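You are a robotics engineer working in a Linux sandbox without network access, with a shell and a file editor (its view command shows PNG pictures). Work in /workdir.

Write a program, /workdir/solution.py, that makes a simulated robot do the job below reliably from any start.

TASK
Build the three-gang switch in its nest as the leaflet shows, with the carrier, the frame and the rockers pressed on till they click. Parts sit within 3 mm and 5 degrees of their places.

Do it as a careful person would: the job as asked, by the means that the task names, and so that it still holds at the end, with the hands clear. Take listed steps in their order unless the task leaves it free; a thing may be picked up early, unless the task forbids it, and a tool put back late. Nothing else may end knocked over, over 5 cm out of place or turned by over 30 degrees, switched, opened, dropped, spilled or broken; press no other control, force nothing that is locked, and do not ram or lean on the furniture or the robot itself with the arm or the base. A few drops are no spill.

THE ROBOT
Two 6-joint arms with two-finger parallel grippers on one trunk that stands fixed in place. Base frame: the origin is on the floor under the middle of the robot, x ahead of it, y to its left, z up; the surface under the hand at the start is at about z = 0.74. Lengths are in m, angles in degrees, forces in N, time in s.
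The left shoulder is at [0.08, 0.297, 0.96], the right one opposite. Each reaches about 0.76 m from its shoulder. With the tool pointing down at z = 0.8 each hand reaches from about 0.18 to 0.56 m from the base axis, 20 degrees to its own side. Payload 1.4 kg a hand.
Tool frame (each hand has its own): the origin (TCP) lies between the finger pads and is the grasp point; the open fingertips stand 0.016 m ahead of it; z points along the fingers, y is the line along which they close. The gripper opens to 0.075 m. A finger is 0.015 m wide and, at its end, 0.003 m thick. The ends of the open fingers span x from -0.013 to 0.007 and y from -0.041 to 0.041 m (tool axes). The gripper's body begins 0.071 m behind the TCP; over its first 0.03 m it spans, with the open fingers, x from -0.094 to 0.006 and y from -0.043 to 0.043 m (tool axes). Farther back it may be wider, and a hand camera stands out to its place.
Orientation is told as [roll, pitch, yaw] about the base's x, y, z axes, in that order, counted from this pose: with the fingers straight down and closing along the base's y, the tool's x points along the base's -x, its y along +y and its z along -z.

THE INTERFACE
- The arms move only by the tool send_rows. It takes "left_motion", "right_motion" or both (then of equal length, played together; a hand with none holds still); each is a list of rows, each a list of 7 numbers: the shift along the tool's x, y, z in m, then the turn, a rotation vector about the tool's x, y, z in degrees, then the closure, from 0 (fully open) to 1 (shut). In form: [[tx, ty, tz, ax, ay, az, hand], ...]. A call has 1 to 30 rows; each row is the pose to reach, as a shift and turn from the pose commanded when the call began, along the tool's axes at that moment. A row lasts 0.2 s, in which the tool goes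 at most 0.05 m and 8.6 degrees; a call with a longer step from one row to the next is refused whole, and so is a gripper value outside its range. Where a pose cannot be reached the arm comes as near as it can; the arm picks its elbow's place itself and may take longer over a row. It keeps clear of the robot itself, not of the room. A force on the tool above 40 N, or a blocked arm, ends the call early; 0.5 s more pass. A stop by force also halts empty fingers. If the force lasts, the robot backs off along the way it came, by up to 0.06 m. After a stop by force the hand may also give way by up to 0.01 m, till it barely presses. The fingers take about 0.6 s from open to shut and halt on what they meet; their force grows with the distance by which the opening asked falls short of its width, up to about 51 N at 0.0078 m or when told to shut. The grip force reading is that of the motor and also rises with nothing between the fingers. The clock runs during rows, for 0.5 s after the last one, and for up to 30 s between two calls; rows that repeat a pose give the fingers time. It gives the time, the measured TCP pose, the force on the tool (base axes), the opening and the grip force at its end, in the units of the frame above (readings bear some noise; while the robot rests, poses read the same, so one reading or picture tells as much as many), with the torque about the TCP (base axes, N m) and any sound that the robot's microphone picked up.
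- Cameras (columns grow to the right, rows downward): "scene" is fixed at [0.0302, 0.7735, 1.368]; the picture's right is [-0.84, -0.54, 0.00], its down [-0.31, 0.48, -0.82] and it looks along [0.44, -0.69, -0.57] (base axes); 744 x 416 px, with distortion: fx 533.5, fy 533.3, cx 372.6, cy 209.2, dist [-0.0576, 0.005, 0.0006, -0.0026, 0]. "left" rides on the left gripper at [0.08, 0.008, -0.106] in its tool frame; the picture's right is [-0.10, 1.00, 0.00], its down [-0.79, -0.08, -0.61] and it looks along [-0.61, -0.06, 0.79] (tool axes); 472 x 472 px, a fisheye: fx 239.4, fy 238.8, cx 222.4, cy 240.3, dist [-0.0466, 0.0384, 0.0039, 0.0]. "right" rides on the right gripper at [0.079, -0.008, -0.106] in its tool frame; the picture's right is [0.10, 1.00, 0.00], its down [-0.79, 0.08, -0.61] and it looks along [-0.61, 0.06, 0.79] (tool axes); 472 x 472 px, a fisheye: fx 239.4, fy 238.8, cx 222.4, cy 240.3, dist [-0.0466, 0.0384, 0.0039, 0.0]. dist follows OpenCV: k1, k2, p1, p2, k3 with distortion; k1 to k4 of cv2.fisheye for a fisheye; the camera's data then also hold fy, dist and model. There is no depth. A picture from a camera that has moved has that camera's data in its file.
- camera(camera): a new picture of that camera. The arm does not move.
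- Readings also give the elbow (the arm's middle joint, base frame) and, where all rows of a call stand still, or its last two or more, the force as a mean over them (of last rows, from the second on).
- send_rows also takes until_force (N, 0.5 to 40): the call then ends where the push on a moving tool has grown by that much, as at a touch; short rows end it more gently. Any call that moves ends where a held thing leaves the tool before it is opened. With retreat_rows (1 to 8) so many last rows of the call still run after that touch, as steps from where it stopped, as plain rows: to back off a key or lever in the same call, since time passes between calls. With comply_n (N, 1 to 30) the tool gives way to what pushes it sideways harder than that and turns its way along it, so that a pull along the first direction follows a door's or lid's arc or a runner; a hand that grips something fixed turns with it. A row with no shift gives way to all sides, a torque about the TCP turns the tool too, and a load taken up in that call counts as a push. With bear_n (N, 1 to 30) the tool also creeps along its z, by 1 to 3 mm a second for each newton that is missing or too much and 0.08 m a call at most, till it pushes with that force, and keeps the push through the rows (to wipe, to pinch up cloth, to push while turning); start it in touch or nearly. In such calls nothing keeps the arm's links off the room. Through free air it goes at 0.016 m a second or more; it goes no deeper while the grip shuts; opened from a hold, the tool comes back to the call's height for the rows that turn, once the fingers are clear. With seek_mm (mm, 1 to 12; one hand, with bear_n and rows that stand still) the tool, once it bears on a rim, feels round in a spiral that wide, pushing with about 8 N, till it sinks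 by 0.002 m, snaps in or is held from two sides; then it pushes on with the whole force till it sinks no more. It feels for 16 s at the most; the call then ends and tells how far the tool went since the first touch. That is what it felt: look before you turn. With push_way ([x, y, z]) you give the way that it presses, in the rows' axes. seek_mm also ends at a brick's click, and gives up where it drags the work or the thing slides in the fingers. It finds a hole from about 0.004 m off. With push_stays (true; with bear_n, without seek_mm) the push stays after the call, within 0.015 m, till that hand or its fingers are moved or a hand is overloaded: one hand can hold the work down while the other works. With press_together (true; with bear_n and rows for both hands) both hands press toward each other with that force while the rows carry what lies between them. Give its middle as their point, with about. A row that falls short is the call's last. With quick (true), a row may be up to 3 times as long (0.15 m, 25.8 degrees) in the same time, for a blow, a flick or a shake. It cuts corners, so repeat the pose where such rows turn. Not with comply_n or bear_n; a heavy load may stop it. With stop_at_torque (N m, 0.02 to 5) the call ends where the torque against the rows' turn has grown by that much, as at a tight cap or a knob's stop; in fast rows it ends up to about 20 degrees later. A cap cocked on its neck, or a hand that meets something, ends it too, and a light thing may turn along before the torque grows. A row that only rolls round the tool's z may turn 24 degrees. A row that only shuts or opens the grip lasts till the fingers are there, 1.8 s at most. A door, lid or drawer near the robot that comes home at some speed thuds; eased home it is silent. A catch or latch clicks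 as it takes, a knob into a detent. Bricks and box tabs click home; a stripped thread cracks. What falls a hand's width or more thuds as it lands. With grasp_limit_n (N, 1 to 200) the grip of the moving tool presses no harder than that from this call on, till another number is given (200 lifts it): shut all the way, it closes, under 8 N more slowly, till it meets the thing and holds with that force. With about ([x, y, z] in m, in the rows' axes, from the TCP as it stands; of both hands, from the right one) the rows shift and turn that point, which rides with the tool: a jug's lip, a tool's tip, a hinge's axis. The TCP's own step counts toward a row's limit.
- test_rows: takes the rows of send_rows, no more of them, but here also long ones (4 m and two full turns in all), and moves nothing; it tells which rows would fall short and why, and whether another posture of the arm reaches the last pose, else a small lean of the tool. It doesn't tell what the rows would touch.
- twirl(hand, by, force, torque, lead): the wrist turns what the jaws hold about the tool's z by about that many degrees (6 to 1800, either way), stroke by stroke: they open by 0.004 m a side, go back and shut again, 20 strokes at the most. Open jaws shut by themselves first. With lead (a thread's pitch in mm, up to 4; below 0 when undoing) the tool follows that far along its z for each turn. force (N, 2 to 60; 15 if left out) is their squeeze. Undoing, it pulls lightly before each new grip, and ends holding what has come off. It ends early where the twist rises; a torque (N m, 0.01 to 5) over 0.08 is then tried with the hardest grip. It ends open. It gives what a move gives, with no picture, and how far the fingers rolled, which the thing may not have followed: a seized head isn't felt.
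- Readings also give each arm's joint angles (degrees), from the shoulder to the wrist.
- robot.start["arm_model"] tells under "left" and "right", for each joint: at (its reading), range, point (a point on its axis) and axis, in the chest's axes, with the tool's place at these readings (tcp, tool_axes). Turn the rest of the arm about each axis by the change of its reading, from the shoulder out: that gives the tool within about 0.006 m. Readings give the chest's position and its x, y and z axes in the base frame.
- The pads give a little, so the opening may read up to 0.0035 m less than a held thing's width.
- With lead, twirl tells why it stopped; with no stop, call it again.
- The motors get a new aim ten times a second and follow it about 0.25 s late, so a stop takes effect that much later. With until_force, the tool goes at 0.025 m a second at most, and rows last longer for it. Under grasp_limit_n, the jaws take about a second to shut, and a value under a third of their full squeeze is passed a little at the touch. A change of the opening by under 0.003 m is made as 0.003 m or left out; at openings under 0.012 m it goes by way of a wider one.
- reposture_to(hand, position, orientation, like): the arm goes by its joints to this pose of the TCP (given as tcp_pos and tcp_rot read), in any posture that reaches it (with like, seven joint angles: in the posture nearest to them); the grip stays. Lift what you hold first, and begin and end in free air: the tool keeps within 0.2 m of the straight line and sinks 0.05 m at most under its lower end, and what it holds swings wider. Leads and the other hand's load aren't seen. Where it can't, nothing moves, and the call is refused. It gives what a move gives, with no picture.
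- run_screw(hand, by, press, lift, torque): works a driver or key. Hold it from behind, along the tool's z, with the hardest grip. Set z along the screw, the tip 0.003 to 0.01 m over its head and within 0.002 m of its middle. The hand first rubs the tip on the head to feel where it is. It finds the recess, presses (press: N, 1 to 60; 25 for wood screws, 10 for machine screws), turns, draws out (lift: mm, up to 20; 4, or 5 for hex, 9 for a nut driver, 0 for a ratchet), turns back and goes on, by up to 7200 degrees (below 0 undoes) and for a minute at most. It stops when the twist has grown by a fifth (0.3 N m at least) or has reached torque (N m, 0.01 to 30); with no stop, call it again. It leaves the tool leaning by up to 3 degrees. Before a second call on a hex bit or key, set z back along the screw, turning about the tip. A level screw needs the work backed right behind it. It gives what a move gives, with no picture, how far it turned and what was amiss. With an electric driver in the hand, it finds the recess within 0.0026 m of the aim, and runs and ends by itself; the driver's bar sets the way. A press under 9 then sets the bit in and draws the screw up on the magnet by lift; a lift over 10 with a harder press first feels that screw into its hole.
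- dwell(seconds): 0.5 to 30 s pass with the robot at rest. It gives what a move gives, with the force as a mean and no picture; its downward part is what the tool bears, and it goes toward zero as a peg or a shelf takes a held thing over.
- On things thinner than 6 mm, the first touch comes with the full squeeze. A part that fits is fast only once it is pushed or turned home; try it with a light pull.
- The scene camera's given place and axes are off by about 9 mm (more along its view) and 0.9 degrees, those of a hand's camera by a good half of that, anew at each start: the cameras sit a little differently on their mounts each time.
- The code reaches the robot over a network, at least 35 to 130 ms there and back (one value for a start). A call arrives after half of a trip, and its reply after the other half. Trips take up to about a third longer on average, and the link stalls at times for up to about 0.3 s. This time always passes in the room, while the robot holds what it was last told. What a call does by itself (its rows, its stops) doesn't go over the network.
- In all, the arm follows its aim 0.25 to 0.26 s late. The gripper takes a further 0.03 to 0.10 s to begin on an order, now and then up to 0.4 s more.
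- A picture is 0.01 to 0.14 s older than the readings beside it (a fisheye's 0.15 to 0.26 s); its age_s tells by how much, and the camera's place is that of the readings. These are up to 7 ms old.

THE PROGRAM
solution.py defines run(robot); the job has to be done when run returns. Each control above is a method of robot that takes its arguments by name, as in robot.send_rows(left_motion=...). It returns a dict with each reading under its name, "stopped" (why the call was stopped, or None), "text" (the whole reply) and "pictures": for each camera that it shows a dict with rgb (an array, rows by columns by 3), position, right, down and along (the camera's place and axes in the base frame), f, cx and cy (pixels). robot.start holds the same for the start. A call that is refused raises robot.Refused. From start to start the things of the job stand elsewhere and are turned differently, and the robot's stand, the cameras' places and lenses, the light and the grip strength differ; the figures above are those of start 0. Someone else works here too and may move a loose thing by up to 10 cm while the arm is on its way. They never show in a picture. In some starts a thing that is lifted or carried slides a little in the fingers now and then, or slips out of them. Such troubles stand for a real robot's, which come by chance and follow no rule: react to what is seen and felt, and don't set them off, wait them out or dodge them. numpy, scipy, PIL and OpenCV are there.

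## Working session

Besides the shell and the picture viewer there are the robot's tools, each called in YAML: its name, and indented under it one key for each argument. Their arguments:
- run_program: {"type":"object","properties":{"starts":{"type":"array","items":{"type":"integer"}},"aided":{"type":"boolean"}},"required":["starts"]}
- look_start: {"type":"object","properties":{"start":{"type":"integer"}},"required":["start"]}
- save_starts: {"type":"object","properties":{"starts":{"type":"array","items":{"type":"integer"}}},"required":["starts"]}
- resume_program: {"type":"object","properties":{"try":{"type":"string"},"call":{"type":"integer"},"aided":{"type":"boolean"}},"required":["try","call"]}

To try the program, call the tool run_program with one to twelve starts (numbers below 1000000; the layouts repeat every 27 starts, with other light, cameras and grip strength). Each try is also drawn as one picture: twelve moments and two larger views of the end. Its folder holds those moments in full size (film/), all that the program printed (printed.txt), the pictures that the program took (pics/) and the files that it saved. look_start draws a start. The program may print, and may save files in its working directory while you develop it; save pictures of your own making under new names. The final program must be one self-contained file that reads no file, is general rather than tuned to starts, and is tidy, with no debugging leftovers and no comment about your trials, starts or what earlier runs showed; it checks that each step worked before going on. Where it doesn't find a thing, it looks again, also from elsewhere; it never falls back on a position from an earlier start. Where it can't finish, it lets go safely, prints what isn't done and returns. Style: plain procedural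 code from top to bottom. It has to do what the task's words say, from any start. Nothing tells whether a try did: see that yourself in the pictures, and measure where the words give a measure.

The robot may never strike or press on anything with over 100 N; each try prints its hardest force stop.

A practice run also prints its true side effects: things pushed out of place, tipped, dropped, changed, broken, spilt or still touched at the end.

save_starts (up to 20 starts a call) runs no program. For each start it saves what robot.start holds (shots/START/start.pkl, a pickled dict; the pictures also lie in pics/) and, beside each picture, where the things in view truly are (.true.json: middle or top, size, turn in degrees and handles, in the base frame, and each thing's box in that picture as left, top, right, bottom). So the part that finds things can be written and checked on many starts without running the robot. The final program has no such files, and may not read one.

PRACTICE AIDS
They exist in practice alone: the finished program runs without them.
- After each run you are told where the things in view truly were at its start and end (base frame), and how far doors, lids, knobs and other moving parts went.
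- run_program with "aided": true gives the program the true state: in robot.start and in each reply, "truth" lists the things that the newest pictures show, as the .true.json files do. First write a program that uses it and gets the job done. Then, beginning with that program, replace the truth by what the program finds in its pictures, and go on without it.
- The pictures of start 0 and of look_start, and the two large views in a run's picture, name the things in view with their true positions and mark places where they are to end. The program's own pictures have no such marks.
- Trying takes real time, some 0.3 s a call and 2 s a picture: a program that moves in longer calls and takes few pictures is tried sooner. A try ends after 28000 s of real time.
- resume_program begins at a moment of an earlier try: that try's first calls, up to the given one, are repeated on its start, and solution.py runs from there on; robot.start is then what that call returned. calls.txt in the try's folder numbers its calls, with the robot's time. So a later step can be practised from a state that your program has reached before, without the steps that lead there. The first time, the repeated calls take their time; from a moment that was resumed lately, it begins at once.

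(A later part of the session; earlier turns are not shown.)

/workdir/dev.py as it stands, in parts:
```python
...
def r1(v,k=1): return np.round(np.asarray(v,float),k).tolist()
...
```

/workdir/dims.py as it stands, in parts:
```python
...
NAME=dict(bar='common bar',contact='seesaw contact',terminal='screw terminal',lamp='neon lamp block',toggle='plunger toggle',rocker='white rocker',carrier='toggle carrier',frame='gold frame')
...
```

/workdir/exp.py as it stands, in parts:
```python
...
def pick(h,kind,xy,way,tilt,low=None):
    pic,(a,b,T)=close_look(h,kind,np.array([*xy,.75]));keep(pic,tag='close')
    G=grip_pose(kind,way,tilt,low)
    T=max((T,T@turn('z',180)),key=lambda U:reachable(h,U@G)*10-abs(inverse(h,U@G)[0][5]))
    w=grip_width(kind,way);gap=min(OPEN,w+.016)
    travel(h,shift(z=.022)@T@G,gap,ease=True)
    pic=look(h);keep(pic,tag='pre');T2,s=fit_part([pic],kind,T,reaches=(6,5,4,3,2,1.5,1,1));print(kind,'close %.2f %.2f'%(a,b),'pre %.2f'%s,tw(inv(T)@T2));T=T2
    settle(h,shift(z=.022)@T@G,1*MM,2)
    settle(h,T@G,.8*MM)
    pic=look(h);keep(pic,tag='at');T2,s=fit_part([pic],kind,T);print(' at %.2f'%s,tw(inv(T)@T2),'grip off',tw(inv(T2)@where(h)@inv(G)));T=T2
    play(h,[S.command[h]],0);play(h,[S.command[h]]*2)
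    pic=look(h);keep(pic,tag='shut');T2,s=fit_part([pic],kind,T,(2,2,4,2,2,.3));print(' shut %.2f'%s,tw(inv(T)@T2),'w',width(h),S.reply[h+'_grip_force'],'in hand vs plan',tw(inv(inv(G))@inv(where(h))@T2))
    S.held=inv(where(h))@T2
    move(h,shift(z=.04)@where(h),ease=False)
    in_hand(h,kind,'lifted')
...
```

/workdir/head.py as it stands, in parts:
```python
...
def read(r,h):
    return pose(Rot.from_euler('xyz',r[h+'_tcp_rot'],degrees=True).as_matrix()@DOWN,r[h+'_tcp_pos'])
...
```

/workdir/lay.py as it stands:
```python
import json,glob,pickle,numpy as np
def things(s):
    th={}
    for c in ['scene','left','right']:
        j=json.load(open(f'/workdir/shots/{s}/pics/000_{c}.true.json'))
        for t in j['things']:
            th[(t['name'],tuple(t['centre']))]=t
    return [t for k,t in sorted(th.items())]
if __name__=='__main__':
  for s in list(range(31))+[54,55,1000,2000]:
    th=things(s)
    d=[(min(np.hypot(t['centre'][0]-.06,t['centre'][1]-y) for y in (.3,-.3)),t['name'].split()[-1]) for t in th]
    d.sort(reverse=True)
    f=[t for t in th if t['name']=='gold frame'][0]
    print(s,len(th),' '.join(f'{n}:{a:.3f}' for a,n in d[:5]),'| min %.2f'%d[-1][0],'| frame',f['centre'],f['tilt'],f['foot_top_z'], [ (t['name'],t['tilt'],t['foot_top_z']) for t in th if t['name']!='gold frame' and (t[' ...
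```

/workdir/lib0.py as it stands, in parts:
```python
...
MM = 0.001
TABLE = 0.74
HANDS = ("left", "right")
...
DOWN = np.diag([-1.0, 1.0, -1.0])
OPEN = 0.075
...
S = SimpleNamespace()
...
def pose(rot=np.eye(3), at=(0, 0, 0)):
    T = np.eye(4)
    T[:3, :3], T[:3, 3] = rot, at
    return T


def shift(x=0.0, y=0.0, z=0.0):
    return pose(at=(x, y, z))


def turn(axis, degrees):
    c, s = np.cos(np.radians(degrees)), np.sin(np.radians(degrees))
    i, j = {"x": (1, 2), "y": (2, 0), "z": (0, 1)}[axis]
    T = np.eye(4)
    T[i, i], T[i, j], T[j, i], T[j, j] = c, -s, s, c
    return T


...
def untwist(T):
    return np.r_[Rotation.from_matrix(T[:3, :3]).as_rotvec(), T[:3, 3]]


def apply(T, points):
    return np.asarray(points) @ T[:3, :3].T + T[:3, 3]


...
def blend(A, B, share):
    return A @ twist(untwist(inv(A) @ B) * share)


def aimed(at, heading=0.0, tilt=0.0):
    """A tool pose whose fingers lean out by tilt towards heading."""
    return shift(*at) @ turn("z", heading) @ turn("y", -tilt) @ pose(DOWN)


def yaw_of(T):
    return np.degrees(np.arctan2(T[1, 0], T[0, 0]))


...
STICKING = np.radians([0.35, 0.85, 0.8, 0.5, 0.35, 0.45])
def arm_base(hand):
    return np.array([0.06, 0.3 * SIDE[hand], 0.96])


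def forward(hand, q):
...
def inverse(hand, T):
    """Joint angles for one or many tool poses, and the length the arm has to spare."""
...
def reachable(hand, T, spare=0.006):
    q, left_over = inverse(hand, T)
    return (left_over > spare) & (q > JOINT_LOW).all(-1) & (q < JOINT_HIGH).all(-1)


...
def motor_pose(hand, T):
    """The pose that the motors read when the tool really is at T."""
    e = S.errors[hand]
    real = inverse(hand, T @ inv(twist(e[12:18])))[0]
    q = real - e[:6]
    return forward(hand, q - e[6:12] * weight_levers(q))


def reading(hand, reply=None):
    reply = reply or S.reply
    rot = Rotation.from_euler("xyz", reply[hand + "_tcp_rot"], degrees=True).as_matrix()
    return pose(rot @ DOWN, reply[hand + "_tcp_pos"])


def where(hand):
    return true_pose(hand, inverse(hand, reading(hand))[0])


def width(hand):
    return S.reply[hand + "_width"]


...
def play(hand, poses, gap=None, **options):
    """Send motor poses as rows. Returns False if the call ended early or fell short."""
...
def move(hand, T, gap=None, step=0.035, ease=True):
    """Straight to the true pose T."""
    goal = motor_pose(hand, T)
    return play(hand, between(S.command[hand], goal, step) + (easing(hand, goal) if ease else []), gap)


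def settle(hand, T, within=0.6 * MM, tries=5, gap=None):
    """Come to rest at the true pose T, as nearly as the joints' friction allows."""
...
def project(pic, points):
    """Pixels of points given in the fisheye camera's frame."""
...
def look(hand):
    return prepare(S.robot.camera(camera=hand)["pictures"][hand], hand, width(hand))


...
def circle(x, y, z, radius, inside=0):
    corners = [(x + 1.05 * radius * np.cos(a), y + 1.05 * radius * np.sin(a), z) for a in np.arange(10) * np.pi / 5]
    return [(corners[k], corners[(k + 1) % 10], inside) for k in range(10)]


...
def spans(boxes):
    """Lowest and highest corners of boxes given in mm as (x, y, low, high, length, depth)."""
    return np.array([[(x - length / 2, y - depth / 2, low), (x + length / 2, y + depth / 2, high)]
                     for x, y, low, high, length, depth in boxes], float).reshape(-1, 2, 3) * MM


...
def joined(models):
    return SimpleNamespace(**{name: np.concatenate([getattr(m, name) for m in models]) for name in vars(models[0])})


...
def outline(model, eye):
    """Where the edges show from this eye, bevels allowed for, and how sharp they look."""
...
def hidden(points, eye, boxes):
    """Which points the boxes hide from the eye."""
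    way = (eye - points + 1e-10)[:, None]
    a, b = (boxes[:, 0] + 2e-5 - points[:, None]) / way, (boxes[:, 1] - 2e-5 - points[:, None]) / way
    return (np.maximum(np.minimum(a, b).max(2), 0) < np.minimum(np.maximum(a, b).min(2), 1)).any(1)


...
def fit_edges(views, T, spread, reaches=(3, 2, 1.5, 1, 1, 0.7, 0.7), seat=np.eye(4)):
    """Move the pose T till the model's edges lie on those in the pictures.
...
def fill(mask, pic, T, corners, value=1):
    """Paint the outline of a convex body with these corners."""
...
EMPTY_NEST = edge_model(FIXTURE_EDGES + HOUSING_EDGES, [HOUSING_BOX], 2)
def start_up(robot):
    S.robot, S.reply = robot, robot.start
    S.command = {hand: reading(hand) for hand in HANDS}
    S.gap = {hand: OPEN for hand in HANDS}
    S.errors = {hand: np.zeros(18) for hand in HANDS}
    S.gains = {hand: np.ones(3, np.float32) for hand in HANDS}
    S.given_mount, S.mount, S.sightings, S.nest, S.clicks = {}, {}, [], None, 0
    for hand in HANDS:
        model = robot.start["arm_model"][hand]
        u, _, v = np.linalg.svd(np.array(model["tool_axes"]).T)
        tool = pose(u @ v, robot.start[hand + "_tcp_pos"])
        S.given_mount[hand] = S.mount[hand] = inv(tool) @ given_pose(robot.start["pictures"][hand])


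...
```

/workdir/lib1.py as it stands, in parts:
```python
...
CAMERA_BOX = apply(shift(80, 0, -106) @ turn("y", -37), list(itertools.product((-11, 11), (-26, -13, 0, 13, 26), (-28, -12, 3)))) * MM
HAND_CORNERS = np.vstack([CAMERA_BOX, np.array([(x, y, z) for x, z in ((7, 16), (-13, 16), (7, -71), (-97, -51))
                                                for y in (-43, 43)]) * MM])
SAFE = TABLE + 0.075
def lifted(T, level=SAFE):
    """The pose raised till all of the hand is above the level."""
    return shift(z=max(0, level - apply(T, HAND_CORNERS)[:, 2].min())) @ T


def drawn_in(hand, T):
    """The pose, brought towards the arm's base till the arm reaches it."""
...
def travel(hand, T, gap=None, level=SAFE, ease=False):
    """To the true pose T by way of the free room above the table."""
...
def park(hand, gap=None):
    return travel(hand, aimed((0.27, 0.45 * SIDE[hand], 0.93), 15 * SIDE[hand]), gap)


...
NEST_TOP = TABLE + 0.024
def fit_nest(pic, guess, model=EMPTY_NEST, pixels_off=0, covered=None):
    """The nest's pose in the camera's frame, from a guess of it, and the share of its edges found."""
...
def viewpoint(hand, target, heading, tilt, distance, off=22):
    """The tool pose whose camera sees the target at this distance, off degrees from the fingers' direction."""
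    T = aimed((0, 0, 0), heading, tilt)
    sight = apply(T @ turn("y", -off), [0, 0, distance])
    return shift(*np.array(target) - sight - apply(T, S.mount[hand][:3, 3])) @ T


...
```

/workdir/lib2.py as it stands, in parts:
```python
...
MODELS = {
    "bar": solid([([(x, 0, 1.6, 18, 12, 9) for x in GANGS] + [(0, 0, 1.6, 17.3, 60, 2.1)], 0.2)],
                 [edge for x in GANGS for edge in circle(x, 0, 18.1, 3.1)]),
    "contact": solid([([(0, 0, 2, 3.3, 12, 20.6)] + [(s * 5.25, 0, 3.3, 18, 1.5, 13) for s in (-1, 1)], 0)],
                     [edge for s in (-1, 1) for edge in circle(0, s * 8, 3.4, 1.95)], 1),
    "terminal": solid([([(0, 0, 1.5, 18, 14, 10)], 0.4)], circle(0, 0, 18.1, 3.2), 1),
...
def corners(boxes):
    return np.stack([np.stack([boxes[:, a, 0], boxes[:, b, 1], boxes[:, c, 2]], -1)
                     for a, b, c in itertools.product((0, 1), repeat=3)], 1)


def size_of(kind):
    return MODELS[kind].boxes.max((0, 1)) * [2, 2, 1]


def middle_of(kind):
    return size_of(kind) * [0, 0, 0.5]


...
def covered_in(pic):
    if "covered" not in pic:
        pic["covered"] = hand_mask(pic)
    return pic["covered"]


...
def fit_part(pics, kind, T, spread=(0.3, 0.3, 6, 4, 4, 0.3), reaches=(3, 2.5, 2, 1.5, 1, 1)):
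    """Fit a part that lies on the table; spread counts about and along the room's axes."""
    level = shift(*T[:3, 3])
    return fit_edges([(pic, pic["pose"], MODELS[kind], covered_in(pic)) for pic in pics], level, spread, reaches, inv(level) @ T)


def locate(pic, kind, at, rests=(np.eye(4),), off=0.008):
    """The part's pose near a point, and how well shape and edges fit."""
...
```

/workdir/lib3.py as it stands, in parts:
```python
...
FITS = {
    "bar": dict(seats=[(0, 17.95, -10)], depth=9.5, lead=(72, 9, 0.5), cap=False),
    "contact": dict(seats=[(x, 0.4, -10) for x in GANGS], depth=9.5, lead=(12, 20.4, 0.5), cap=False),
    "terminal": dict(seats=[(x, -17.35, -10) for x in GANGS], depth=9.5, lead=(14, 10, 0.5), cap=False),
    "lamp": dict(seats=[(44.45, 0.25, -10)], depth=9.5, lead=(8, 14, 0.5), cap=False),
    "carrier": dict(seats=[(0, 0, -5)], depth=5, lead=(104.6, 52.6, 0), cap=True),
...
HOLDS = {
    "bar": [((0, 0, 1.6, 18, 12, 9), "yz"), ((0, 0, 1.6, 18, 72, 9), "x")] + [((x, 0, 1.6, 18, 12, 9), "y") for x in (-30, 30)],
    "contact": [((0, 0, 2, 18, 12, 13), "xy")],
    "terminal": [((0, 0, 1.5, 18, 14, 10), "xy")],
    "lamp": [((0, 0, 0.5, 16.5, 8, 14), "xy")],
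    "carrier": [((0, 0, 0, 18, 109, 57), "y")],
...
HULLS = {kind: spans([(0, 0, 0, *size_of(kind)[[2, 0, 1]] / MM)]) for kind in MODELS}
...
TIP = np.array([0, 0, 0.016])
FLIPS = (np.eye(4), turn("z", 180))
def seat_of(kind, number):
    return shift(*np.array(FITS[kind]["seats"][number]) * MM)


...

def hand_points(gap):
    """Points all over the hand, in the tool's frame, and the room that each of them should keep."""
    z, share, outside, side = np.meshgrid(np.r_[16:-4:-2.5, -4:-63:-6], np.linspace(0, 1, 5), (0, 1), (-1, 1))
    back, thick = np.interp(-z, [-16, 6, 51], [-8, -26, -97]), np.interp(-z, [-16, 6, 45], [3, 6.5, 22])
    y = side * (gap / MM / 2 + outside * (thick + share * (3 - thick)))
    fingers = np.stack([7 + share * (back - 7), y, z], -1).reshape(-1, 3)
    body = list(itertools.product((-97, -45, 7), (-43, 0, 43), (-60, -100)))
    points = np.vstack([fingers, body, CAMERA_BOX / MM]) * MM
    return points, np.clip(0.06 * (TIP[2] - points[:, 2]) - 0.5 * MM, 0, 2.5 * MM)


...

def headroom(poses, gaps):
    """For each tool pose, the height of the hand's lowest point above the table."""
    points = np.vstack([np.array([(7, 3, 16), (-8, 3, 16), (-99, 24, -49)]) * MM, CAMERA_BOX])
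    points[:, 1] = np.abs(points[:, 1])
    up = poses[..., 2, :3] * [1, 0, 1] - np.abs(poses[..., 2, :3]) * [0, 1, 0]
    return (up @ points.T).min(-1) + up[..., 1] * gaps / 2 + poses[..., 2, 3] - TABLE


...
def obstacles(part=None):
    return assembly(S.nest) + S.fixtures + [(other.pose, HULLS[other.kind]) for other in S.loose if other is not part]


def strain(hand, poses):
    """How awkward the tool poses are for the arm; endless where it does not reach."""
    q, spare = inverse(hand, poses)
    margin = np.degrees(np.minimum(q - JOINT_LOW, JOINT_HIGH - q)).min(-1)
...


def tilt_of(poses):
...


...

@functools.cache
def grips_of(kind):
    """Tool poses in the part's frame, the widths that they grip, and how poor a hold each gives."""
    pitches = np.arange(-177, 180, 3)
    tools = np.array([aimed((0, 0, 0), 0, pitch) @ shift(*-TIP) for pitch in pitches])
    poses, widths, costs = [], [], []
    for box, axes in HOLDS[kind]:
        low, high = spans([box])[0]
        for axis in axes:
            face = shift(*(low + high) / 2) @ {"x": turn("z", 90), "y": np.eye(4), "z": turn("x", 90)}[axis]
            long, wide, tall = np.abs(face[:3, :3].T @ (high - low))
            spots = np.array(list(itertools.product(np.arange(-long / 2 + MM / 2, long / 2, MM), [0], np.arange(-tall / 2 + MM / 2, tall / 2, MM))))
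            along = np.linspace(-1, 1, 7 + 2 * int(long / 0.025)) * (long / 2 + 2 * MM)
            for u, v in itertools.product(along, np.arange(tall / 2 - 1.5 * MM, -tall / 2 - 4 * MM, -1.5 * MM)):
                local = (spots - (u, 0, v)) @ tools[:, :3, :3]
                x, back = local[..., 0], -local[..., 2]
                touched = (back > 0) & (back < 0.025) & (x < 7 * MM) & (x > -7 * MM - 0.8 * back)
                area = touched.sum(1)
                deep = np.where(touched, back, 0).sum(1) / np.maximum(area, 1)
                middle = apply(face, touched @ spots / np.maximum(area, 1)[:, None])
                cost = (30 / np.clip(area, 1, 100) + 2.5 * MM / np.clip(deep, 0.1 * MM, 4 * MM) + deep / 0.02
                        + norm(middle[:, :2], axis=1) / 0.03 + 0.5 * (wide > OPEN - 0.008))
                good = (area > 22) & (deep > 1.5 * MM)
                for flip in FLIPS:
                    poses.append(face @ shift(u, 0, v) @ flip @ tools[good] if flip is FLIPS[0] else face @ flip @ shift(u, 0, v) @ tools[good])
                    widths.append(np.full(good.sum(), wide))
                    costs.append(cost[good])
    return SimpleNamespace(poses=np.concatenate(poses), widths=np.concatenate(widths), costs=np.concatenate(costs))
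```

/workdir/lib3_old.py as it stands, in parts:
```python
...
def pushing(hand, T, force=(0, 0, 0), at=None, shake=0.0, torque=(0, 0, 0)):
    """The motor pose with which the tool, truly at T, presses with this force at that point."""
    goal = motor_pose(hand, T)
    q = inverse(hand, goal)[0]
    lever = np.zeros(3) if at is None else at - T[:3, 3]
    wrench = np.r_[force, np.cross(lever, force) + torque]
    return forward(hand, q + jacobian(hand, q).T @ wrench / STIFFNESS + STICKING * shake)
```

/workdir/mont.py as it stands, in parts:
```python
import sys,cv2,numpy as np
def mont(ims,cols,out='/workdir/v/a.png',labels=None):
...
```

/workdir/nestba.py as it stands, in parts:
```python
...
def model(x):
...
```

View /workdir/runs/018_start18/film.png

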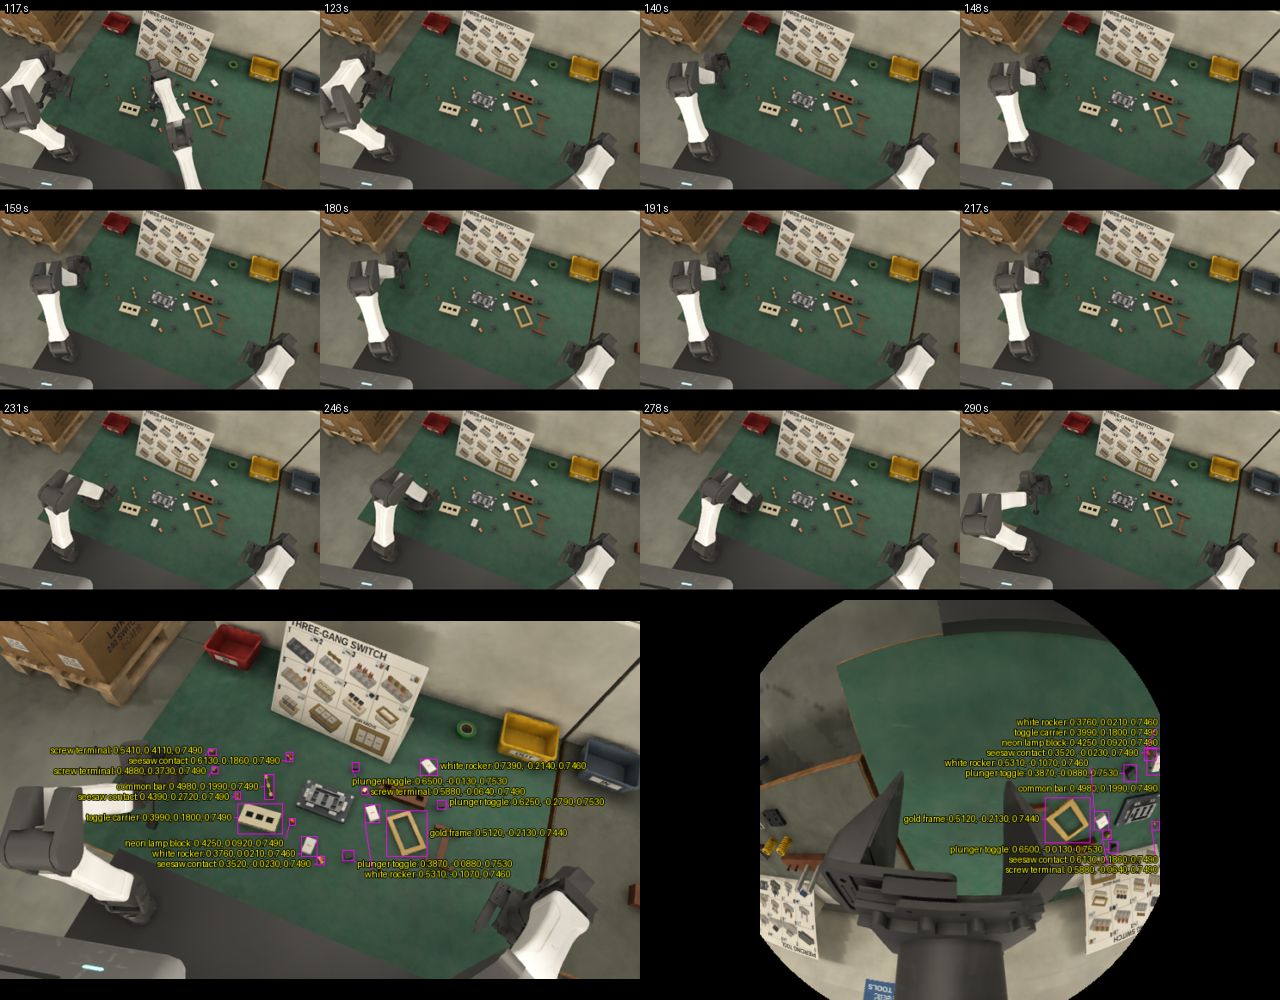

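```bash
cd /workdir && python3 - <<'E'
s=open('lib3.py').read()
a=s.index("def hand_points(");b=s.index("def headroom(")
s=s[:a]+'''@functools.cache
def hand_points():
    """Points all over the shut hand, how they move as it opens, and the room that each should keep."""
    z, share, outside, side = np.meshgrid(np.r_[16:-4:-2.5, -4:-63:-6], np.linspace(0, 1, 5), (0, 1), (-1, 1))
    back, thick = np.interp(-z, [-16, 6, 51], [-8, -26, -97]), np.interp(-z, [-16, 6, 45], [3, 6.5, 22])
    fingers = np.stack([7 + share * (back - 7), side * outside * (thick + share * (3 - thick)), z], -1).reshape(-1, 3)
    body = list(itertools.product((-97, -45, 7), (-43, 0, 43), (-60, -100)))
    points = np.vstack([fingers * MM, np.array(body) * MM, CAMERA_BOX])
    ways = np.zeros_like(points)
    ways[:side.size, 1] = side.ravel() / 2
    return points, ways, np.clip(0.06 * (TIP[2] - points[:, 2]) - 0.5 * MM, 0, 2.5 * MM)


def clearance(poses, gaps, things):
    """For each tool pose, the least distance of the hand from the things, each a pose and its boxes."""
    points, ways, keep = hand_points()
    points = (points + ways * np.reshape(gaps, (-1, 1, 1))) @ poses[:, :3, :3].swapaxes(1, 2) + poses[:, None, :3, 3]
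    distance = np.full(points.shape[:2], 0.02)
    low = np.nonzero(points[..., 2] < TABLE + 0.07)
    for T, boxes in things:
        local = apply(inv(T), points[low])
        near = ((local > boxes.min((0, 1)) - 0.01) & (local < boxes.max((0, 1)) + 0.01)).all(1)
        at, local = (low[0][near], low[1][near]), local[near, None]
        distance[at] = np.minimum(distance[at], np.maximum(boxes[:, 0] - local, local - boxes[:, 1]).max(2).min(1))
    return (distance - keep).min(1)


'''+s[b:]
a=s.index("@functools.cache\ndef grips_of")
s=s[:a]+'''@functools.cache
def grips_of(kind):
    """Tool poses in the part's frame, the widths that they grip, and how poor a hold each gives."""
    tools = np.array([aimed((0, 0, 0), 0, pitch) @ shift(*-TIP) for pitch in range(-177, 180, 3)])
    found = []
    for box, axes in HOLDS[kind]:
        low, high = spans([box])[0]
        for axis, flip in itertools.product(axes, FLIPS):
            face = shift(*(low + high) / 2) @ {"x": turn("z", 90), "y": np.eye(4), "z": turn("x", 90)}[axis] @ flip
            long, wide, tall = np.abs(face[:3, :3].T @ (high - low))
            spots = np.mgrid[(MM - long) / 2:long / 2:MM, 0:1, (MM - tall) / 2:tall / 2:MM].reshape(3, -1).T
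            along = np.linspace(-1, 1, 7 + 2 * int(long / 0.025)) * (long / 2 + 2 * MM)
            for u, v in itertools.product(along, np.arange(tall / 2 - 1.5 * MM, -tall / 2 - 4 * MM, -1.5 * MM)):
                x, _, behind = np.moveaxis((spots - (u, 0, v)) @ tools[:, :3, :3] * [1, 1, -1], -1, 0)
                touched = (behind > 0) & (behind < 0.025) & (x < 7 * MM) & (x > -7 * MM - 0.8 * behind)
                area = touched.sum(1) + 1e-9
                deep, middle = (touched * behind).sum(1) / area, apply(face, touched @ spots / area[:, None])
                cost = (45 / np.minimum(area, 110) + 2.5 * MM / np.clip(deep, MM, 4 * MM) + deep / 0.02
                        + norm(middle[:, :2], axis=1) / 0.03)
                good = (area > 22) & (deep > 1.5 * MM)
                found.append((face @ shift(u, 0, v) @ tools[good], np.full(good.sum(), wide), cost[good]))
    poses, widths, costs = (np.concatenate(column) for column in zip(*found))
    return SimpleNamespace(poses=poses, widths=widths, costs=costs)


def tightness(room):
    return np.where(room > 0.5 * MM, (1.5 * MM / np.maximum(room, 0.5 * MM)) ** 2, np.inf)


def cheapest(costs, extra):
    """The least cost, with what extra adds to it for some indices, and its index."""
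    order, best = np.argsort(costs), (np.inf, None)
    for first in range(0, min(np.isfinite(costs).sum(), 6000), 150):
        batch = order[first:first + 150]
        if costs[batch[0]] + 0.1 > best[0]:
            break
        totals = costs[batch] + extra(batch)
        best = min(best, (totals.min(), batch[totals.argmin()]), key=lambda found: found[0])
    return best


def opening(widths, skew=0):
    return np.minimum(widths + 0.011 + 0.03 * abs(np.sin(np.radians(skew))), OPEN)


def lying_costs(kind, T):
    """For each grip, how near the hand comes to the table with the part at T."""
    grips = grips_of(kind)
    return tightness(headroom(T @ grips.poses, opening(grips.widths)))


def taking(hand, part, skew=0):
    """The costs of all grips on a loose part: those quickly known, and a function for the rest."""
    grips, T = grips_of(part.kind), shift(*part.pose[:3, 3]) @ turn("z", skew) @ pose(part.pose[:3, :3])
    tools, itself = T @ grips.poses, [(part.pose, HULLS[part.kind])]
    things = obstacles(part) + itself

    def extra(some):
        shut = clearance(tools[some], grips.widths[some] + 0.004, [(T, HULLS[part.kind])])
        return tightness(clearance(tools[some], opening(grips.widths[some], skew), things)) + np.where(shut > 0, 0, np.inf)

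    steep = np.maximum(0, np.abs(tilt_of(tools) - 10) - 25) / 40
    return grips.costs + lying_costs(part.kind, T) + strain(hand, tools) + steep + abs(skew) / 15, extra


def seating(hand, kind, seat):
    """The same for putting the part on its seat."""
    grips = grips_of(kind)
    tools = seat @ shift(z=0.35 * FITS[kind]["depth"] * MM) @ grips.poses
    things = obstacles()
    return (2 * strain(hand, tools) + ((tilt_of(tools) - 12) / 17) ** 2 + tightness(headroom(tools, grips.widths)),
            lambda some: tightness(clearance(tools[some], grips.widths[some] + 0.003, things)))


def direct_plan(part, number):
    """The best way to take the part and put it on its seat with one grip: cost, hand, grip and seat."""
    best = (np.inf, None, None, None)
    for hand in HANDS:
        first, first_extra = taking(hand, part)
        for flip in FLIPS:
            seat = S.nest @ seat_of(part.kind, number) @ flip
            then, then_extra = seating(hand, part.kind, seat)
            cost, grip = cheapest(np.where(first + then < best[0], first + then, np.inf),
                                  lambda some: first_extra(some) + then_extra(some))
            best = min(best, (cost, hand, grip, seat), key=lambda found: found[0])
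    return best


def ideal_plan(kind, number):
    """The best grip for the seat, wherever the part comes from: cost, hand and grip."""
    found = []
    for hand in HANDS:
        costs, extra = seating(hand, kind, S.nest @ seat_of(kind, number))
        cost, grip = cheapest(costs + grips_of(kind).costs + lying_costs(kind, shift(z=TABLE)), extra)
        found.append((cost, hand, grip))
    return min(found, key=lambda plan: plan[0])
'''
open('lib3.py','w').write(s)
E
cat > t13.py <<'E'
from lib3 import *
from dev import *
from lay import things
from dims import NAME
import time
K={v:k for k,v in NAME.items()}
def setup(s,nest):
    S.nest=shift(*nest,NEST_TOP)@turn('z',-90);S.fixtures=[];S.built=[]
    S.loose=[SimpleNamespace(kind=K[t['name']],pose=shift(*t['centre'][:2],TABLE)@turn('z',t['yaw'])) for t in things(s) if t['name'] in K]
def desc(kind,g):
    if g is None: return None
    G=grips_of(kind).poses[g];return 'way %.0f tilt %.0f tip %s'%(yaw_of(G@pose(DOWN)),tilt_of(G),r1(apply(G,TIP)/MM))
if __name__=='__main__':
  for s,n in((18,(.518,.03)),):
    setup(s,n)
    for kind in FITS:
        for number in range(len(FITS[kind]['seats'])):
            t=time.time();part=[p for p in S.loose if p.kind==kind][0]
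            c,h,g,seat=direct_plan(part,number);c2,h2,g2=ideal_plan(kind,number)
            print(kind,number,'%.1f'%c,h,desc(kind,g),'| %.1f'%c2,h2,desc(kind,g2),'%.1fs'%(time.time()-t))
            S.loose=[p for p in S.loose if p is not part];S.built.append((kind,number))
E
python3 t13.py
```

```text
bar 0 3.4 left way 0 tilt 24 tip [2.7, 0.0, 12.0] | 2.7 left way 90 tilt 21 tip [0.0, 4.3, 12.0] 1.1s
contact 0 2.4 left way 90 tilt 15 tip [0.0, 0.0, 12.0] | 2.2 left way 90 tilt 15 tip [0.0, 0.0, 12.0] 0.6s
contact 1 2.5 left way -90 tilt 18 tip [0.0, 0.0, 12.0] | 2.4 left way 90 tilt 21 tip [0.0, 2.8, 12.0] 0.6s
contact 2 4.4 left way 0 tilt 24 tip [2.7, 0.0, 12.0] | 2.5 left way 90 tilt 21 tip [0.0, 2.8, 12.0] 0.5s
terminal 0 2.5 left way -90 tilt 12 tip [-0.0, -2.3, 10.5] | 2.3 left way 90 tilt 12 tip [0.0, 2.3, 10.5] 0.8s
terminal 1 2.7 left way 90 tilt 15 tip [0.0, 2.3, 10.5] | 2.5 left way 90 tilt 12 tip [0.0, 2.3, 10.5] 0.7s
terminal 2 4.1 right way 90 tilt 30 tip [0.0, 4.7, 13.5] | 2.7 left way 90 tilt 18 tip [0.0, 2.3, 12.0] 0.6s
lamp 0 4.1 left way 0 tilt 27 tip [6.0, 0.0, 12.0] | 3.7 right way 180 tilt 18 tip [4.0, -0.0, 10.5] 1.4s
carrier 0 2.3 left way 0 tilt 18 tip [0.0, 0.0, 10.5] | 2.2 left way 0 tilt 18 tip [0.0, 0.0, 10.5] 1.8s
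toggle 0 2.5 left way 90 tilt 15 tip [0.0, 0.0, 20.0] | 2.1 left way 90 tilt 15 tip [0.0, 0.0, 20.0] 0.5s
toggle 1 3.9 right way 180 tilt 30 tip [0.0, 0.0, 21.5] | 2.6 left way 0 tilt 18 tip [0.0, 0.0, 20.0] 0.3s
toggle 2 5.9 right way 0 tilt 42 tip [4.7, 0.0, 23.0] | 3.1 left way 0 tilt 24 tip [0.0, 0.0, 21.5] 0.5s
frame 0 5.4 right way 180 tilt 30 tip [0.0, 0.0, 6.0] | 3.1 left way 0 tilt 18 tip [0.0, 0.0, 4.5] 1.2s
rocker 0 2.6 left way 0 tilt 15 tip [0.0, 0.0, 6.0] | 2.4 left way 0 tilt 15 tip [0.0, 0.0, 6.0] 0.4s
rocker 1 4.1 right way 180 tilt 30 tip [0.0, 0.0, 7.5] | 2.8 left way 0 tilt 18 tip [0.0, 0.0, 6.0] 0.5s
rocker 2 inf None None | 3.3 left way 0 tilt 24 tip [0.0, 0.0, 7.5] 0.2s
```

```bash
cd /workdir && cat > lib4.py <<'E'
from lib3 import *

# ---------------------------------------------------------------- pushing with soft joints

STIFFNESS = np.array([80, 80, 80, 10, 10, 10.0])


def pushing(hand, T, force=(0, 0, 0), at=None, shake=0.0):
    """The motor pose with which the tool, truly at T, presses with this force at that point."""
    q = inverse(hand, motor_pose(hand, T))[0]
    start = forward(hand, q)
    point = T[:3, 3] if at is None else at
    torques = [(apply(forward(hand, q + step) @ inv(start), point) - point) @ force / 1e-5 for step in np.eye(6) * 1e-5]
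    return forward(hand, q + torques / STIFFNESS + STICKING * shake)


def stroke(hand, stages, shake=0.6):
    """Rows through stages, each the rows that it takes, a tool pose, a force and the point where that acts."""
    rows = []
    for (_, A, force_a, at_a), (count, B, force_b, at_b) in zip(stages, stages[1:]):
        for share in np.arange(1, count + 1) / count:
            rows.append(pushing(hand, blend(A, B, share), force_a + share * (force_b - force_a), at_a + share * (at_b - at_a),
                                shake * (-1) ** len(rows)))
    return rows


def rise(hand, height, gap=None):
    """Straight up from where the tool is."""
    T = where(hand)
    return play(hand, [motor_pose(hand, drawn_in(hand, shift(z=z) @ T)) for z in height * np.array([0, 0.1, 0.25, 0.45, 0.7, 1])], gap)


def use(hand):
    """Get the other arm out of the way."""
    if S.working not in (hand, None):
        park(S.working, OPEN)
    S.working = hand


# ---------------------------------------------------------------- taking and laying down

def look_at(hand, at, distance, aside=0):
    """A picture of a place from nearby."""
    use(hand)
    out = at - arm_base(hand)
    for tilt in range(0, 60, 4):
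        T = lifted(viewpoint(hand, at, np.degrees(np.arctan2(out[1], out[0])) + aside, tilt, distance, 12), SAFE - 0.012)
        if reachable(hand, T):
            break
    travel(hand, drawn_in(hand, T), OPEN)
    return look(hand)


def grip_frame(T):
    """A level frame at the fingertips, its y along the way they close."""
    return shift(*apply(T, TIP)) @ turn("z", np.degrees(np.arctan2(-T[0, 1], T[1, 1])))


def take(hand, part, grip, skew=0):
    """Grip a loose part and lift it. Returns whether it is in the hand."""
    use(hand)
    kind, G, wide = part.kind, grips_of(part.kind).poses[grip], grips_of(part.kind).widths[grip]
    if not travel(hand, shift(z=0.022) @ skewed(part.pose, skew) @ G, opening(wide, skew), ease=True):
        return False
    T, score = fit_part([look(hand)], kind, part.pose, reaches=(6, 5, 4, 3, 2, 1.5, 1, 1))
    note("pre %.2f" % score, tw(inv(part.pose) @ T), part=(kind, T))
    if score < 0.45:
        return False
    part.pose, goal = T, skewed(T, skew) @ G
    if not (settle(hand, shift(z=0.016) @ goal, MM, 2) and settle(hand, goal, 0.8 * MM, 4)):
        rise(hand, 0.04)
        return False
    note("off", tw(inv(goal) @ where(hand)))
    play(hand, [S.command[hand]] * 3, 0)
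    if not -4 * MM < width(hand) - wide < (2 * MM if skew == 0 else 0.03):
        note("width", width(hand))
        play(hand, [S.command[hand]], opening(wide, skew))
        rise(hand, 0.04)
        return False
    pic, frame = look(hand), grip_frame(where(hand))
    guess = where(hand) @ inv(G) if skew == 0 else T
    guess = shift(*frame[:3, :3] @ (frame[:3, :3].T @ (T - guess)[:3, 3] * [1, 0, 1])) @ guess
    T, score = fit_edges([(pic, pic["pose"], MODELS[kind], covered_in(pic))], frame,
                         (0.25, 0.3, 0.25 + abs(skew), 2, 0.5, 0.5), seat=inv(frame) @ guess)
    S.held = SimpleNamespace(kind=kind, pose=inv(where(hand)) @ T, width=width(hand), score=score)
    note("shut %.2f w %.1f" % (score, width(hand) / MM), tw(G @ S.held.pose), part=(kind, T))
    S.loose.remove(part)
    rise(hand, 0.035)
    return True


def still_held(hand, pic):
    """Whether the part is still in the fingers; follows it if it has slid."""
    if width(hand) < S.held.width - 3 * MM:
        return False
    sight = TIP - S.mount[hand][:3, 3]
    frame = shift(*TIP) @ turn("y", np.degrees(np.arctan2(sight[0], sight[2])))
    T, score = fit_edges([(pic, S.mount[hand], MODELS[S.held.kind], covered_in(pic))], frame,
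                         (0.2, 0.4, 0.2, 1.5, 0.4, 0.2), seat=inv(frame) @ S.held.pose)
    note("held %.2f" % score, tw(inv(S.held.pose) @ T), part=(S.held.kind, where(hand) @ T))
    S.held.pose = T
    return True


def let_go(hand, wider=0.008):
    """Open the fingers without any push left on the part, and rise."""
    play(hand, [reading(hand)] * 2)
    play(hand, [S.command[hand]] * 3, min(S.held.width + 1.5 * MM + wider, OPEN))
    S.held = None
    rise(hand, 0.035)


def lay_down(hand, T):
    """Put the held part on the table at T."""
    kind = S.held.kind
    travel(hand, shift(z=0.012) @ T @ inv(S.held.pose), ease=True)
    if not still_held(hand, look(hand)):
        S.held = None
        return None
    tool, none = T @ inv(S.held.pose), np.zeros(3)
    play(hand, stroke(hand, [(0, shift(z=0.012) @ tool, none, T[:3, 3]), (8, tool, none, T[:3, 3]),
                             (6, shift(z=-2 * MM) @ tool, np.array([0, 0, -0.7]), T[:3, 3])]))
    part = SimpleNamespace(kind=kind, pose=shift(z=T[2, 3] - (where(hand) @ S.held.pose)[2, 3]) @ where(hand) @ S.held.pose)
    note("laid", tw(inv(T) @ where(hand) @ S.held.pose))
    let_go(hand, 0.012)
    S.loose.append(part)
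    return part


# ---------------------------------------------------------------- putting parts on their seats

def placed(model, T):
    return SimpleNamespace(**dict(vars(model), points=model.points + T[:3, 3], boxes=model.boxes + T[:3, 3]))


def nest_model():
    return joined([EMPTY_NEST] + [placed(MODELS[kind], seat_of(kind, number)) for kind, number in S.built])


def nest_seen(pic, nest, hiding=None):
    """The nest's pose as this picture shows it, and the share of its edges found."""
    covered = covered_in(pic).astype(np.uint8)
    if hiding is not None:
        for box in corners(HULLS[hiding[0]] + [[-1.5 * MM], [1.5 * MM]]):
            fill(covered, pic, inv(pic["pose"]) @ hiding[1], box)
    T, score = fit_nest(pic, inv(pic["pose"]) @ nest, nest_model(), 8, covered > 0)
    return pic["pose"] @ T, score


def leaning(kind, corner, short, z, along=1.0, across=1.0, yaw=1.0):
    """The part's pose from its seat, and the point that it bears on, as it goes in corner first.

    The leading corner is short mm from its own corner of the rim and z mm above it.
    along, across and yaw are the shares of the full leans.
    """
    fit = FITS[kind]
    (length, depth, height), way = fit["lead"], -1 if fit["cap"] else 1
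    point = np.array([corner[0] * length / 2, corner[1] * depth / 2, height]) * MM
    dip = 2.5 if fit["cap"] else 1.4
    lean_x, lean_y = np.clip(np.degrees(dip / (np.array([length, depth]) - 2)), 2, 10) * corner
    T = (shift(*point + np.r_[-way * short * np.array(corner), fit["depth"] + z] * MM) @ turn("z", 1.5 * way * np.prod(corner) * yaw)
         @ turn("y", lean_x * along) @ turn("x", -lean_y * across) @ shift(*-point))
    return T, apply(T, point * [along, across, 1])


def corners_by_ease(hand, seat):
    kind, costs = S.held.kind, {}
    for corner in itertools.product((1, -1), repeat=2):
        tools = np.array([seat @ leaning(kind, corner, short, -1)[0] @ inv(S.held.pose) for short in (3, 0)])
        room = clearance(tools, S.held.width + MM, obstacles()).min()
        costs[corner] = (np.minimum(strain(hand, tools).max(), 9) + np.minimum(tightness(room), 9)
                         + (tilt_of(tools[0]) / 40) ** 2)
    return sorted(costs, key=costs.get)


def go_in(hand, seat, corner):
    """Land the leading corner, slide it into its corner of the rim, set the part level and sink it."""
    kind, fit = S.held.kind, FITS[S.held.kind]
    short, way = 2.2 if fit["cap"] else 3, np.array(corner) * (-1 if fit["cap"] else 1)
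    stages = []
    for rows, sideways, down, *place in [
            (0, 0, 0, short, 5), (6, 0, 0, short, -2), (3, 0, 1.5, short, -2), (10, 1.6, 1.5, -1.5, -3), (2, 1.6, 1.5, -1.5, -3),
            (4, 1.4, 2, -1, -3, 0), (3, 1.4, 2, -1, -3, 0, 1, -0.3), (8, 1, 2.5, -1, -4, 0, 0, 0),
            (8, 0, 3.5, 0, -fit["depth"], 0, 0, 0), (2, 0, 3.5, 0, -fit["depth"], 0, 0, 0)]:
        T, at = leaning(kind, corner, *place)
        stages.append((rows, seat @ T @ inv(S.held.pose), seat[:3, :3] @ np.r_[sideways * way, -down], apply(seat, at)))
    move(hand, stages[0][1], step=0.01)
    return play(hand, stroke(hand, stages))


def put_on(hand, number, flip):
    """Work the held part onto its seat. Returns whether it is on."""
    kind, nest = S.held.kind, S.nest
    above = shift(z=(FITS[kind]["depth"] + 13) * MM) @ seat_of(kind, number) @ flip
    travel(hand, nest @ above @ inv(S.held.pose), ease=True)
    for attempt in range(6):
        pic = look(hand)
        if not still_held(hand, pic):
            return False
        nest, score = nest_seen(pic, nest, (kind, where(hand) @ S.held.pose))
        seat = nest @ seat_of(kind, number) @ flip
        corner = corners_by_ease(hand, seat)[attempt % 2]
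        note("nest %.2f" % score, tw(inv(S.nest) @ nest), corner, nest=nest)
        go_in(hand, seat, corner)
        pic = look(hand)
        still_held(hand, pic)
        seen, score = nest_seen(pic, nest, (kind, where(hand) @ S.held.pose))
        miss = inv(seen @ seat_of(kind, number) @ flip) @ where(hand) @ S.held.pose
        note("in %.2f" % score, tw(miss), "read", tw(inv(seat) @ where(hand) @ S.held.pose), nest=seen)
        if is_in(kind, miss):
            return True
        rise(hand, 0.01)
        move(hand, nest @ above @ inv(S.held.pose), step=0.01)
    return False


def is_in(kind, miss):
    return miss[2, 3] < 0.55 * FITS[kind]["depth"] * MM and norm(miss[:2, 3]) < 4 * MM


def press(hand, T, force):
    """Press straight down with the shut fingertips, whose pose at the touch is T."""
    none, at = np.zeros(3), apply(T, TIP)
    down = np.array([0, 0, -1.0])
    travel(hand, shift(z=0.008) @ T, 0, ease=True)
    stages = [(0, shift(z=0.008) @ T, none, at), (4, T, none, at), (3, T, 2 * down, at)]
    for push in range(6, force + 1, 4):
        stages.append((3, T, push * down, at))
        clicks = S.clicks
        done = play(hand, stroke(hand, stages, 0.4))
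        stages = stages[-1:]
        note("press", push, force_of(hand), tw(inv(T) @ where(hand)), sound())
        if S.clicks > clicks or not done:
            break
    play(hand, stroke(hand, stages + [(6, T, none, at), (3, shift(z=0.02) @ T, none, at)], 0))
E
python3 - <<'E'
s=open('/workdir/lib3.py').read()
s=s.replace('''def taking(hand''','''def skewed(T, skew):
    return shift(*T[:3, 3]) @ turn("z", skew) @ pose(T[:3, :3])


def taking(hand''').replace('shift(*part.pose[:3, 3]) @ turn("z", skew) @ pose(part.pose[:3, :3])','skewed(part.pose, skew)')
open('/workdir/lib3.py','w').write(s)
s=open('/workdir/lib0.py').read()
s=s.replace("    S.gap = {hand","    S.loose, S.built, S.fixtures, S.held, S.working = [], [], [], None, None\n    S.gap = {hand")
open('/workdir/lib0.py','w').write(s)
s=open('/workdir/lib1.py').read()
s=s.replace('''    return shift(z=max(0, level - apply(T, HAND_CORNERS)[:, 2].min())) @ T''','''    points = HAND_CORNERS
    if S.held:
        points = np.vstack([points, apply(S.held.pose, S.held.corners)])
    return shift(z=max(0, level - apply(T, points)[:, 2].min())) @ T''').replace("raised till all of the hand is","raised till all of the hand and its load is")
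open('/workdir/lib1.py','w').write(s)
s=open('/workdir/lib4.py').read()
s=s.replace("width=width(hand), score=score)","width=width(hand),\n                             corners=corners(HULLS[kind]).reshape(-1, 3))")
open('/workdir/lib4.py','w').write(s)
E
cat > dv.py <<'E'
"""development harness: call counting, picture log, notes, checkpoints"""
import builtins,pickle,sys,copy,numpy as np
import lib0
from lib0 import S,untwist
LOG=[];CHECK={};N=[0];QUIET=[False];NOTES=[]
def r1(v,k=1): return np.round(np.asarray(v,float),k).tolist()
def tw(T):
    v=untwist(T);return '[%.1f %.1f %.1f|%.1f %.1f %.1f]'%(*(v[3:]*1000),*np.degrees(v[:3]))
def note(*a,**k):
    s=' '.join(str(x) for x in a)
    if LOG: LOG[-1].update(k);LOG[-1].setdefault('notes',[]).append(s)
    if s:
        NOTES.append('%d/%d %s'%(N[0],len(LOG)-1,s))
        if not QUIET[0]: print(' ',len(LOG)-1,s)
def sound(): return ' '.join(l for l in S.reply['text'].split('\n') if 'sound' in l.lower() or 'hear' in l.lower() or 'click' in l.lower())+(' STOP '+str(S.reply['stopped']) if S.reply['stopped'] else '')
def force_of(h): return r1(S.reply[h+'_ft_force'],0)
for f in(note,tw,r1,sound,force_of): setattr(builtins,f.__name__,f)
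class Counted:
    def __init__(s,robot): s.r=robot;s.start=robot.start;s.Refused=robot.Refused
    def __getattr__(s,name):
        def call(**k):
            out=getattr(s.r,name)(**k);N[0]+=1
            if name=='send_rows':
                x=[l for l in out['text'].split('\n') if any(w in l.lower() for w in('sound','hear','click','short','reach','stopped','left the','slip'))]
                if x: note('REPLY',' '.join(x)[:260])
            return out
        return call
_prepare=lib0.prepare
def logged(pic,hand,gap):
    p=_prepare(pic,hand,gap);f=sys._getframe(2)
    LOG.append(dict({a:b for a,b in p.items() if a not in('dx','dy')},tag=f.f_code.co_name,built=list(S.built),call=N[0]));return p
def state():
    d={k:v for k,v in vars(S).items() if k not in('robot','survey')}
    d['reply']={k:v for k,v in S.reply.items() if k!='pictures'};return copy.deepcopy(d)
def checkpoint(name):
    CHECK[name]=(N[0],state());NOTES.append('== %s call %d t %.0f'%(name,N[0],S.reply['time_s']))
    if not QUIET[0]: print(NOTES[-1])
builtins.checkpoint=checkpoint
def begin(robot):
    lib0.prepare=logged;return Counted(robot)
def resume(robot,d,name=None):
    D=pickle.load(open(f'/workdir/runs/{d}/log.pkl','rb'));S.robot=begin(robot)
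    if name is None:
        vars(S).update(dict(loose=[],built=[],fixtures=[],held=None,working=None,clicks=0),**D['state']);S.reply=D.get('reply') or D['start'];N[0]=70
    else: N[0],st=D['check'][name];vars(S).update(st)
def dump():
    pickle.dump(dict(log=LOG,state=state(),check=CHECK),open('log.pkl','wb'));open('notes.txt','w').write('\n'.join(NOTES)+'\n')
def load(d):
    import glob
    D=pickle.load(open(glob.glob(f'/workdir/runs/{d}*/log.pkl')[0],'rb'));vars(S).update(dict(loose=[],built=[],fixtures=[],held=None,working=None,clicks=0),**D['state']);load.D=D;return D['log']
def prep(l): return dict(_prepare(l,l['hand'],l['gap']))
def bgr(p): return np.ascontiguousarray(p['rgb'][...,::-1])
E
cat > sh.py <<'E'
from dv import *
from lib4 import *
from mont import mont
def draw(im,l,m,T,box,sc,col):
    T=inv(l['pose'])@T;eye=inv(T)[:3,3]
    pts=outline(m,eye)[0][~hidden(m.points,eye,m.boxes)]
    for u,v in project(l,apply(T,pts)): cv2.circle(im,(int(((u-box[0]+.5)*sc-.5)*8),int(((v-box[2]+.5)*sc-.5)*8)),5,col,-1,cv2.LINE_AA,3)
def zoom(l,box,sc,over=True):
    x0,x1,y0,y1=box
    im=cv2.resize(bgr(l)[y0:y1,x0:x1],None,fx=sc,fy=sc,interpolation=cv2.INTER_CUBIC if sc>1 else cv2.INTER_AREA);im=(255*(im/255.)**.75).astype(np.uint8)
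    if over and 'nest' in l: S.built=l['built'];draw(im,l,nest_model(),l['nest'],box,sc,(255,255,0))
    if over and 'part' in l: draw(im,l,MODELS[l['part'][0]],l['part'][1],box,sc,(255,0,255))
    return im
if __name__=='__main__':
    # run idx [box] [cols] [overlay] [width]
    a=sys.argv[1:]+[None]*4;L=load(a[0]);idx=eval(a[1]);box=eval(a[2]) if a[2] and a[2]!='-' else (120,330,120,320);cols=int(a[3] or 4)
    mont([zoom(L[k],box,int(a[5] or 1600)/cols/(box[1]-box[0]),a[4]!='0') for k in idx],cols,labels=[f"{k} {L[k]['tag']}" for k in idx])
E
cat > solution.py <<'E'
import sys;sys.path.insert(0,'/workdir')
from dv import *
from lib4 import *
import t13
def one(kind,number,which=0):
    part=[p for p in S.loose if p.kind==kind][which]
    h=direct_plan(part,number)[1] or 'left'
    pic=look_at(h,apply(part.pose,middle_of(kind)),.17 if size_of(kind)[0]<.05 else .21)
    a,b,part.pose=locate(pic,kind,apply(part.pose,middle_of(kind)),off=.02);note('close %.2f %.2f'%(a,b),part=(kind,part.pose))
    c,h,g,seat=direct_plan(part,number);print(kind,number,h,'%.1f'%c,t13.desc(kind,g))
    assert take(h,part,g)
    checkpoint(f'held {kind}{number}')
    flip=inv(S.nest@seat_of(kind,number))@seat
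    ok=put_on(h,number,flip)
    assert ok
    let_go(h);S.built.append((kind,number));pic=look(h);note(nest=nest_seen(pic,S.nest)[0])
    checkpoint(f'done {kind}{number}')
def run(robot):
  try:
    resume(robot,'011_start18');N=S.nest;t13.setup(18,(0,0));S.nest=N
    for p in S.loose: p.pose=shift(-.002,-.01)@p.pose
    one('bar',0)
    for k in range(3): one('contact',k)
    for k in range(3): one('terminal',k)
    one('lamp',0)
  finally: dump()
E
```

```text
(no output)
```

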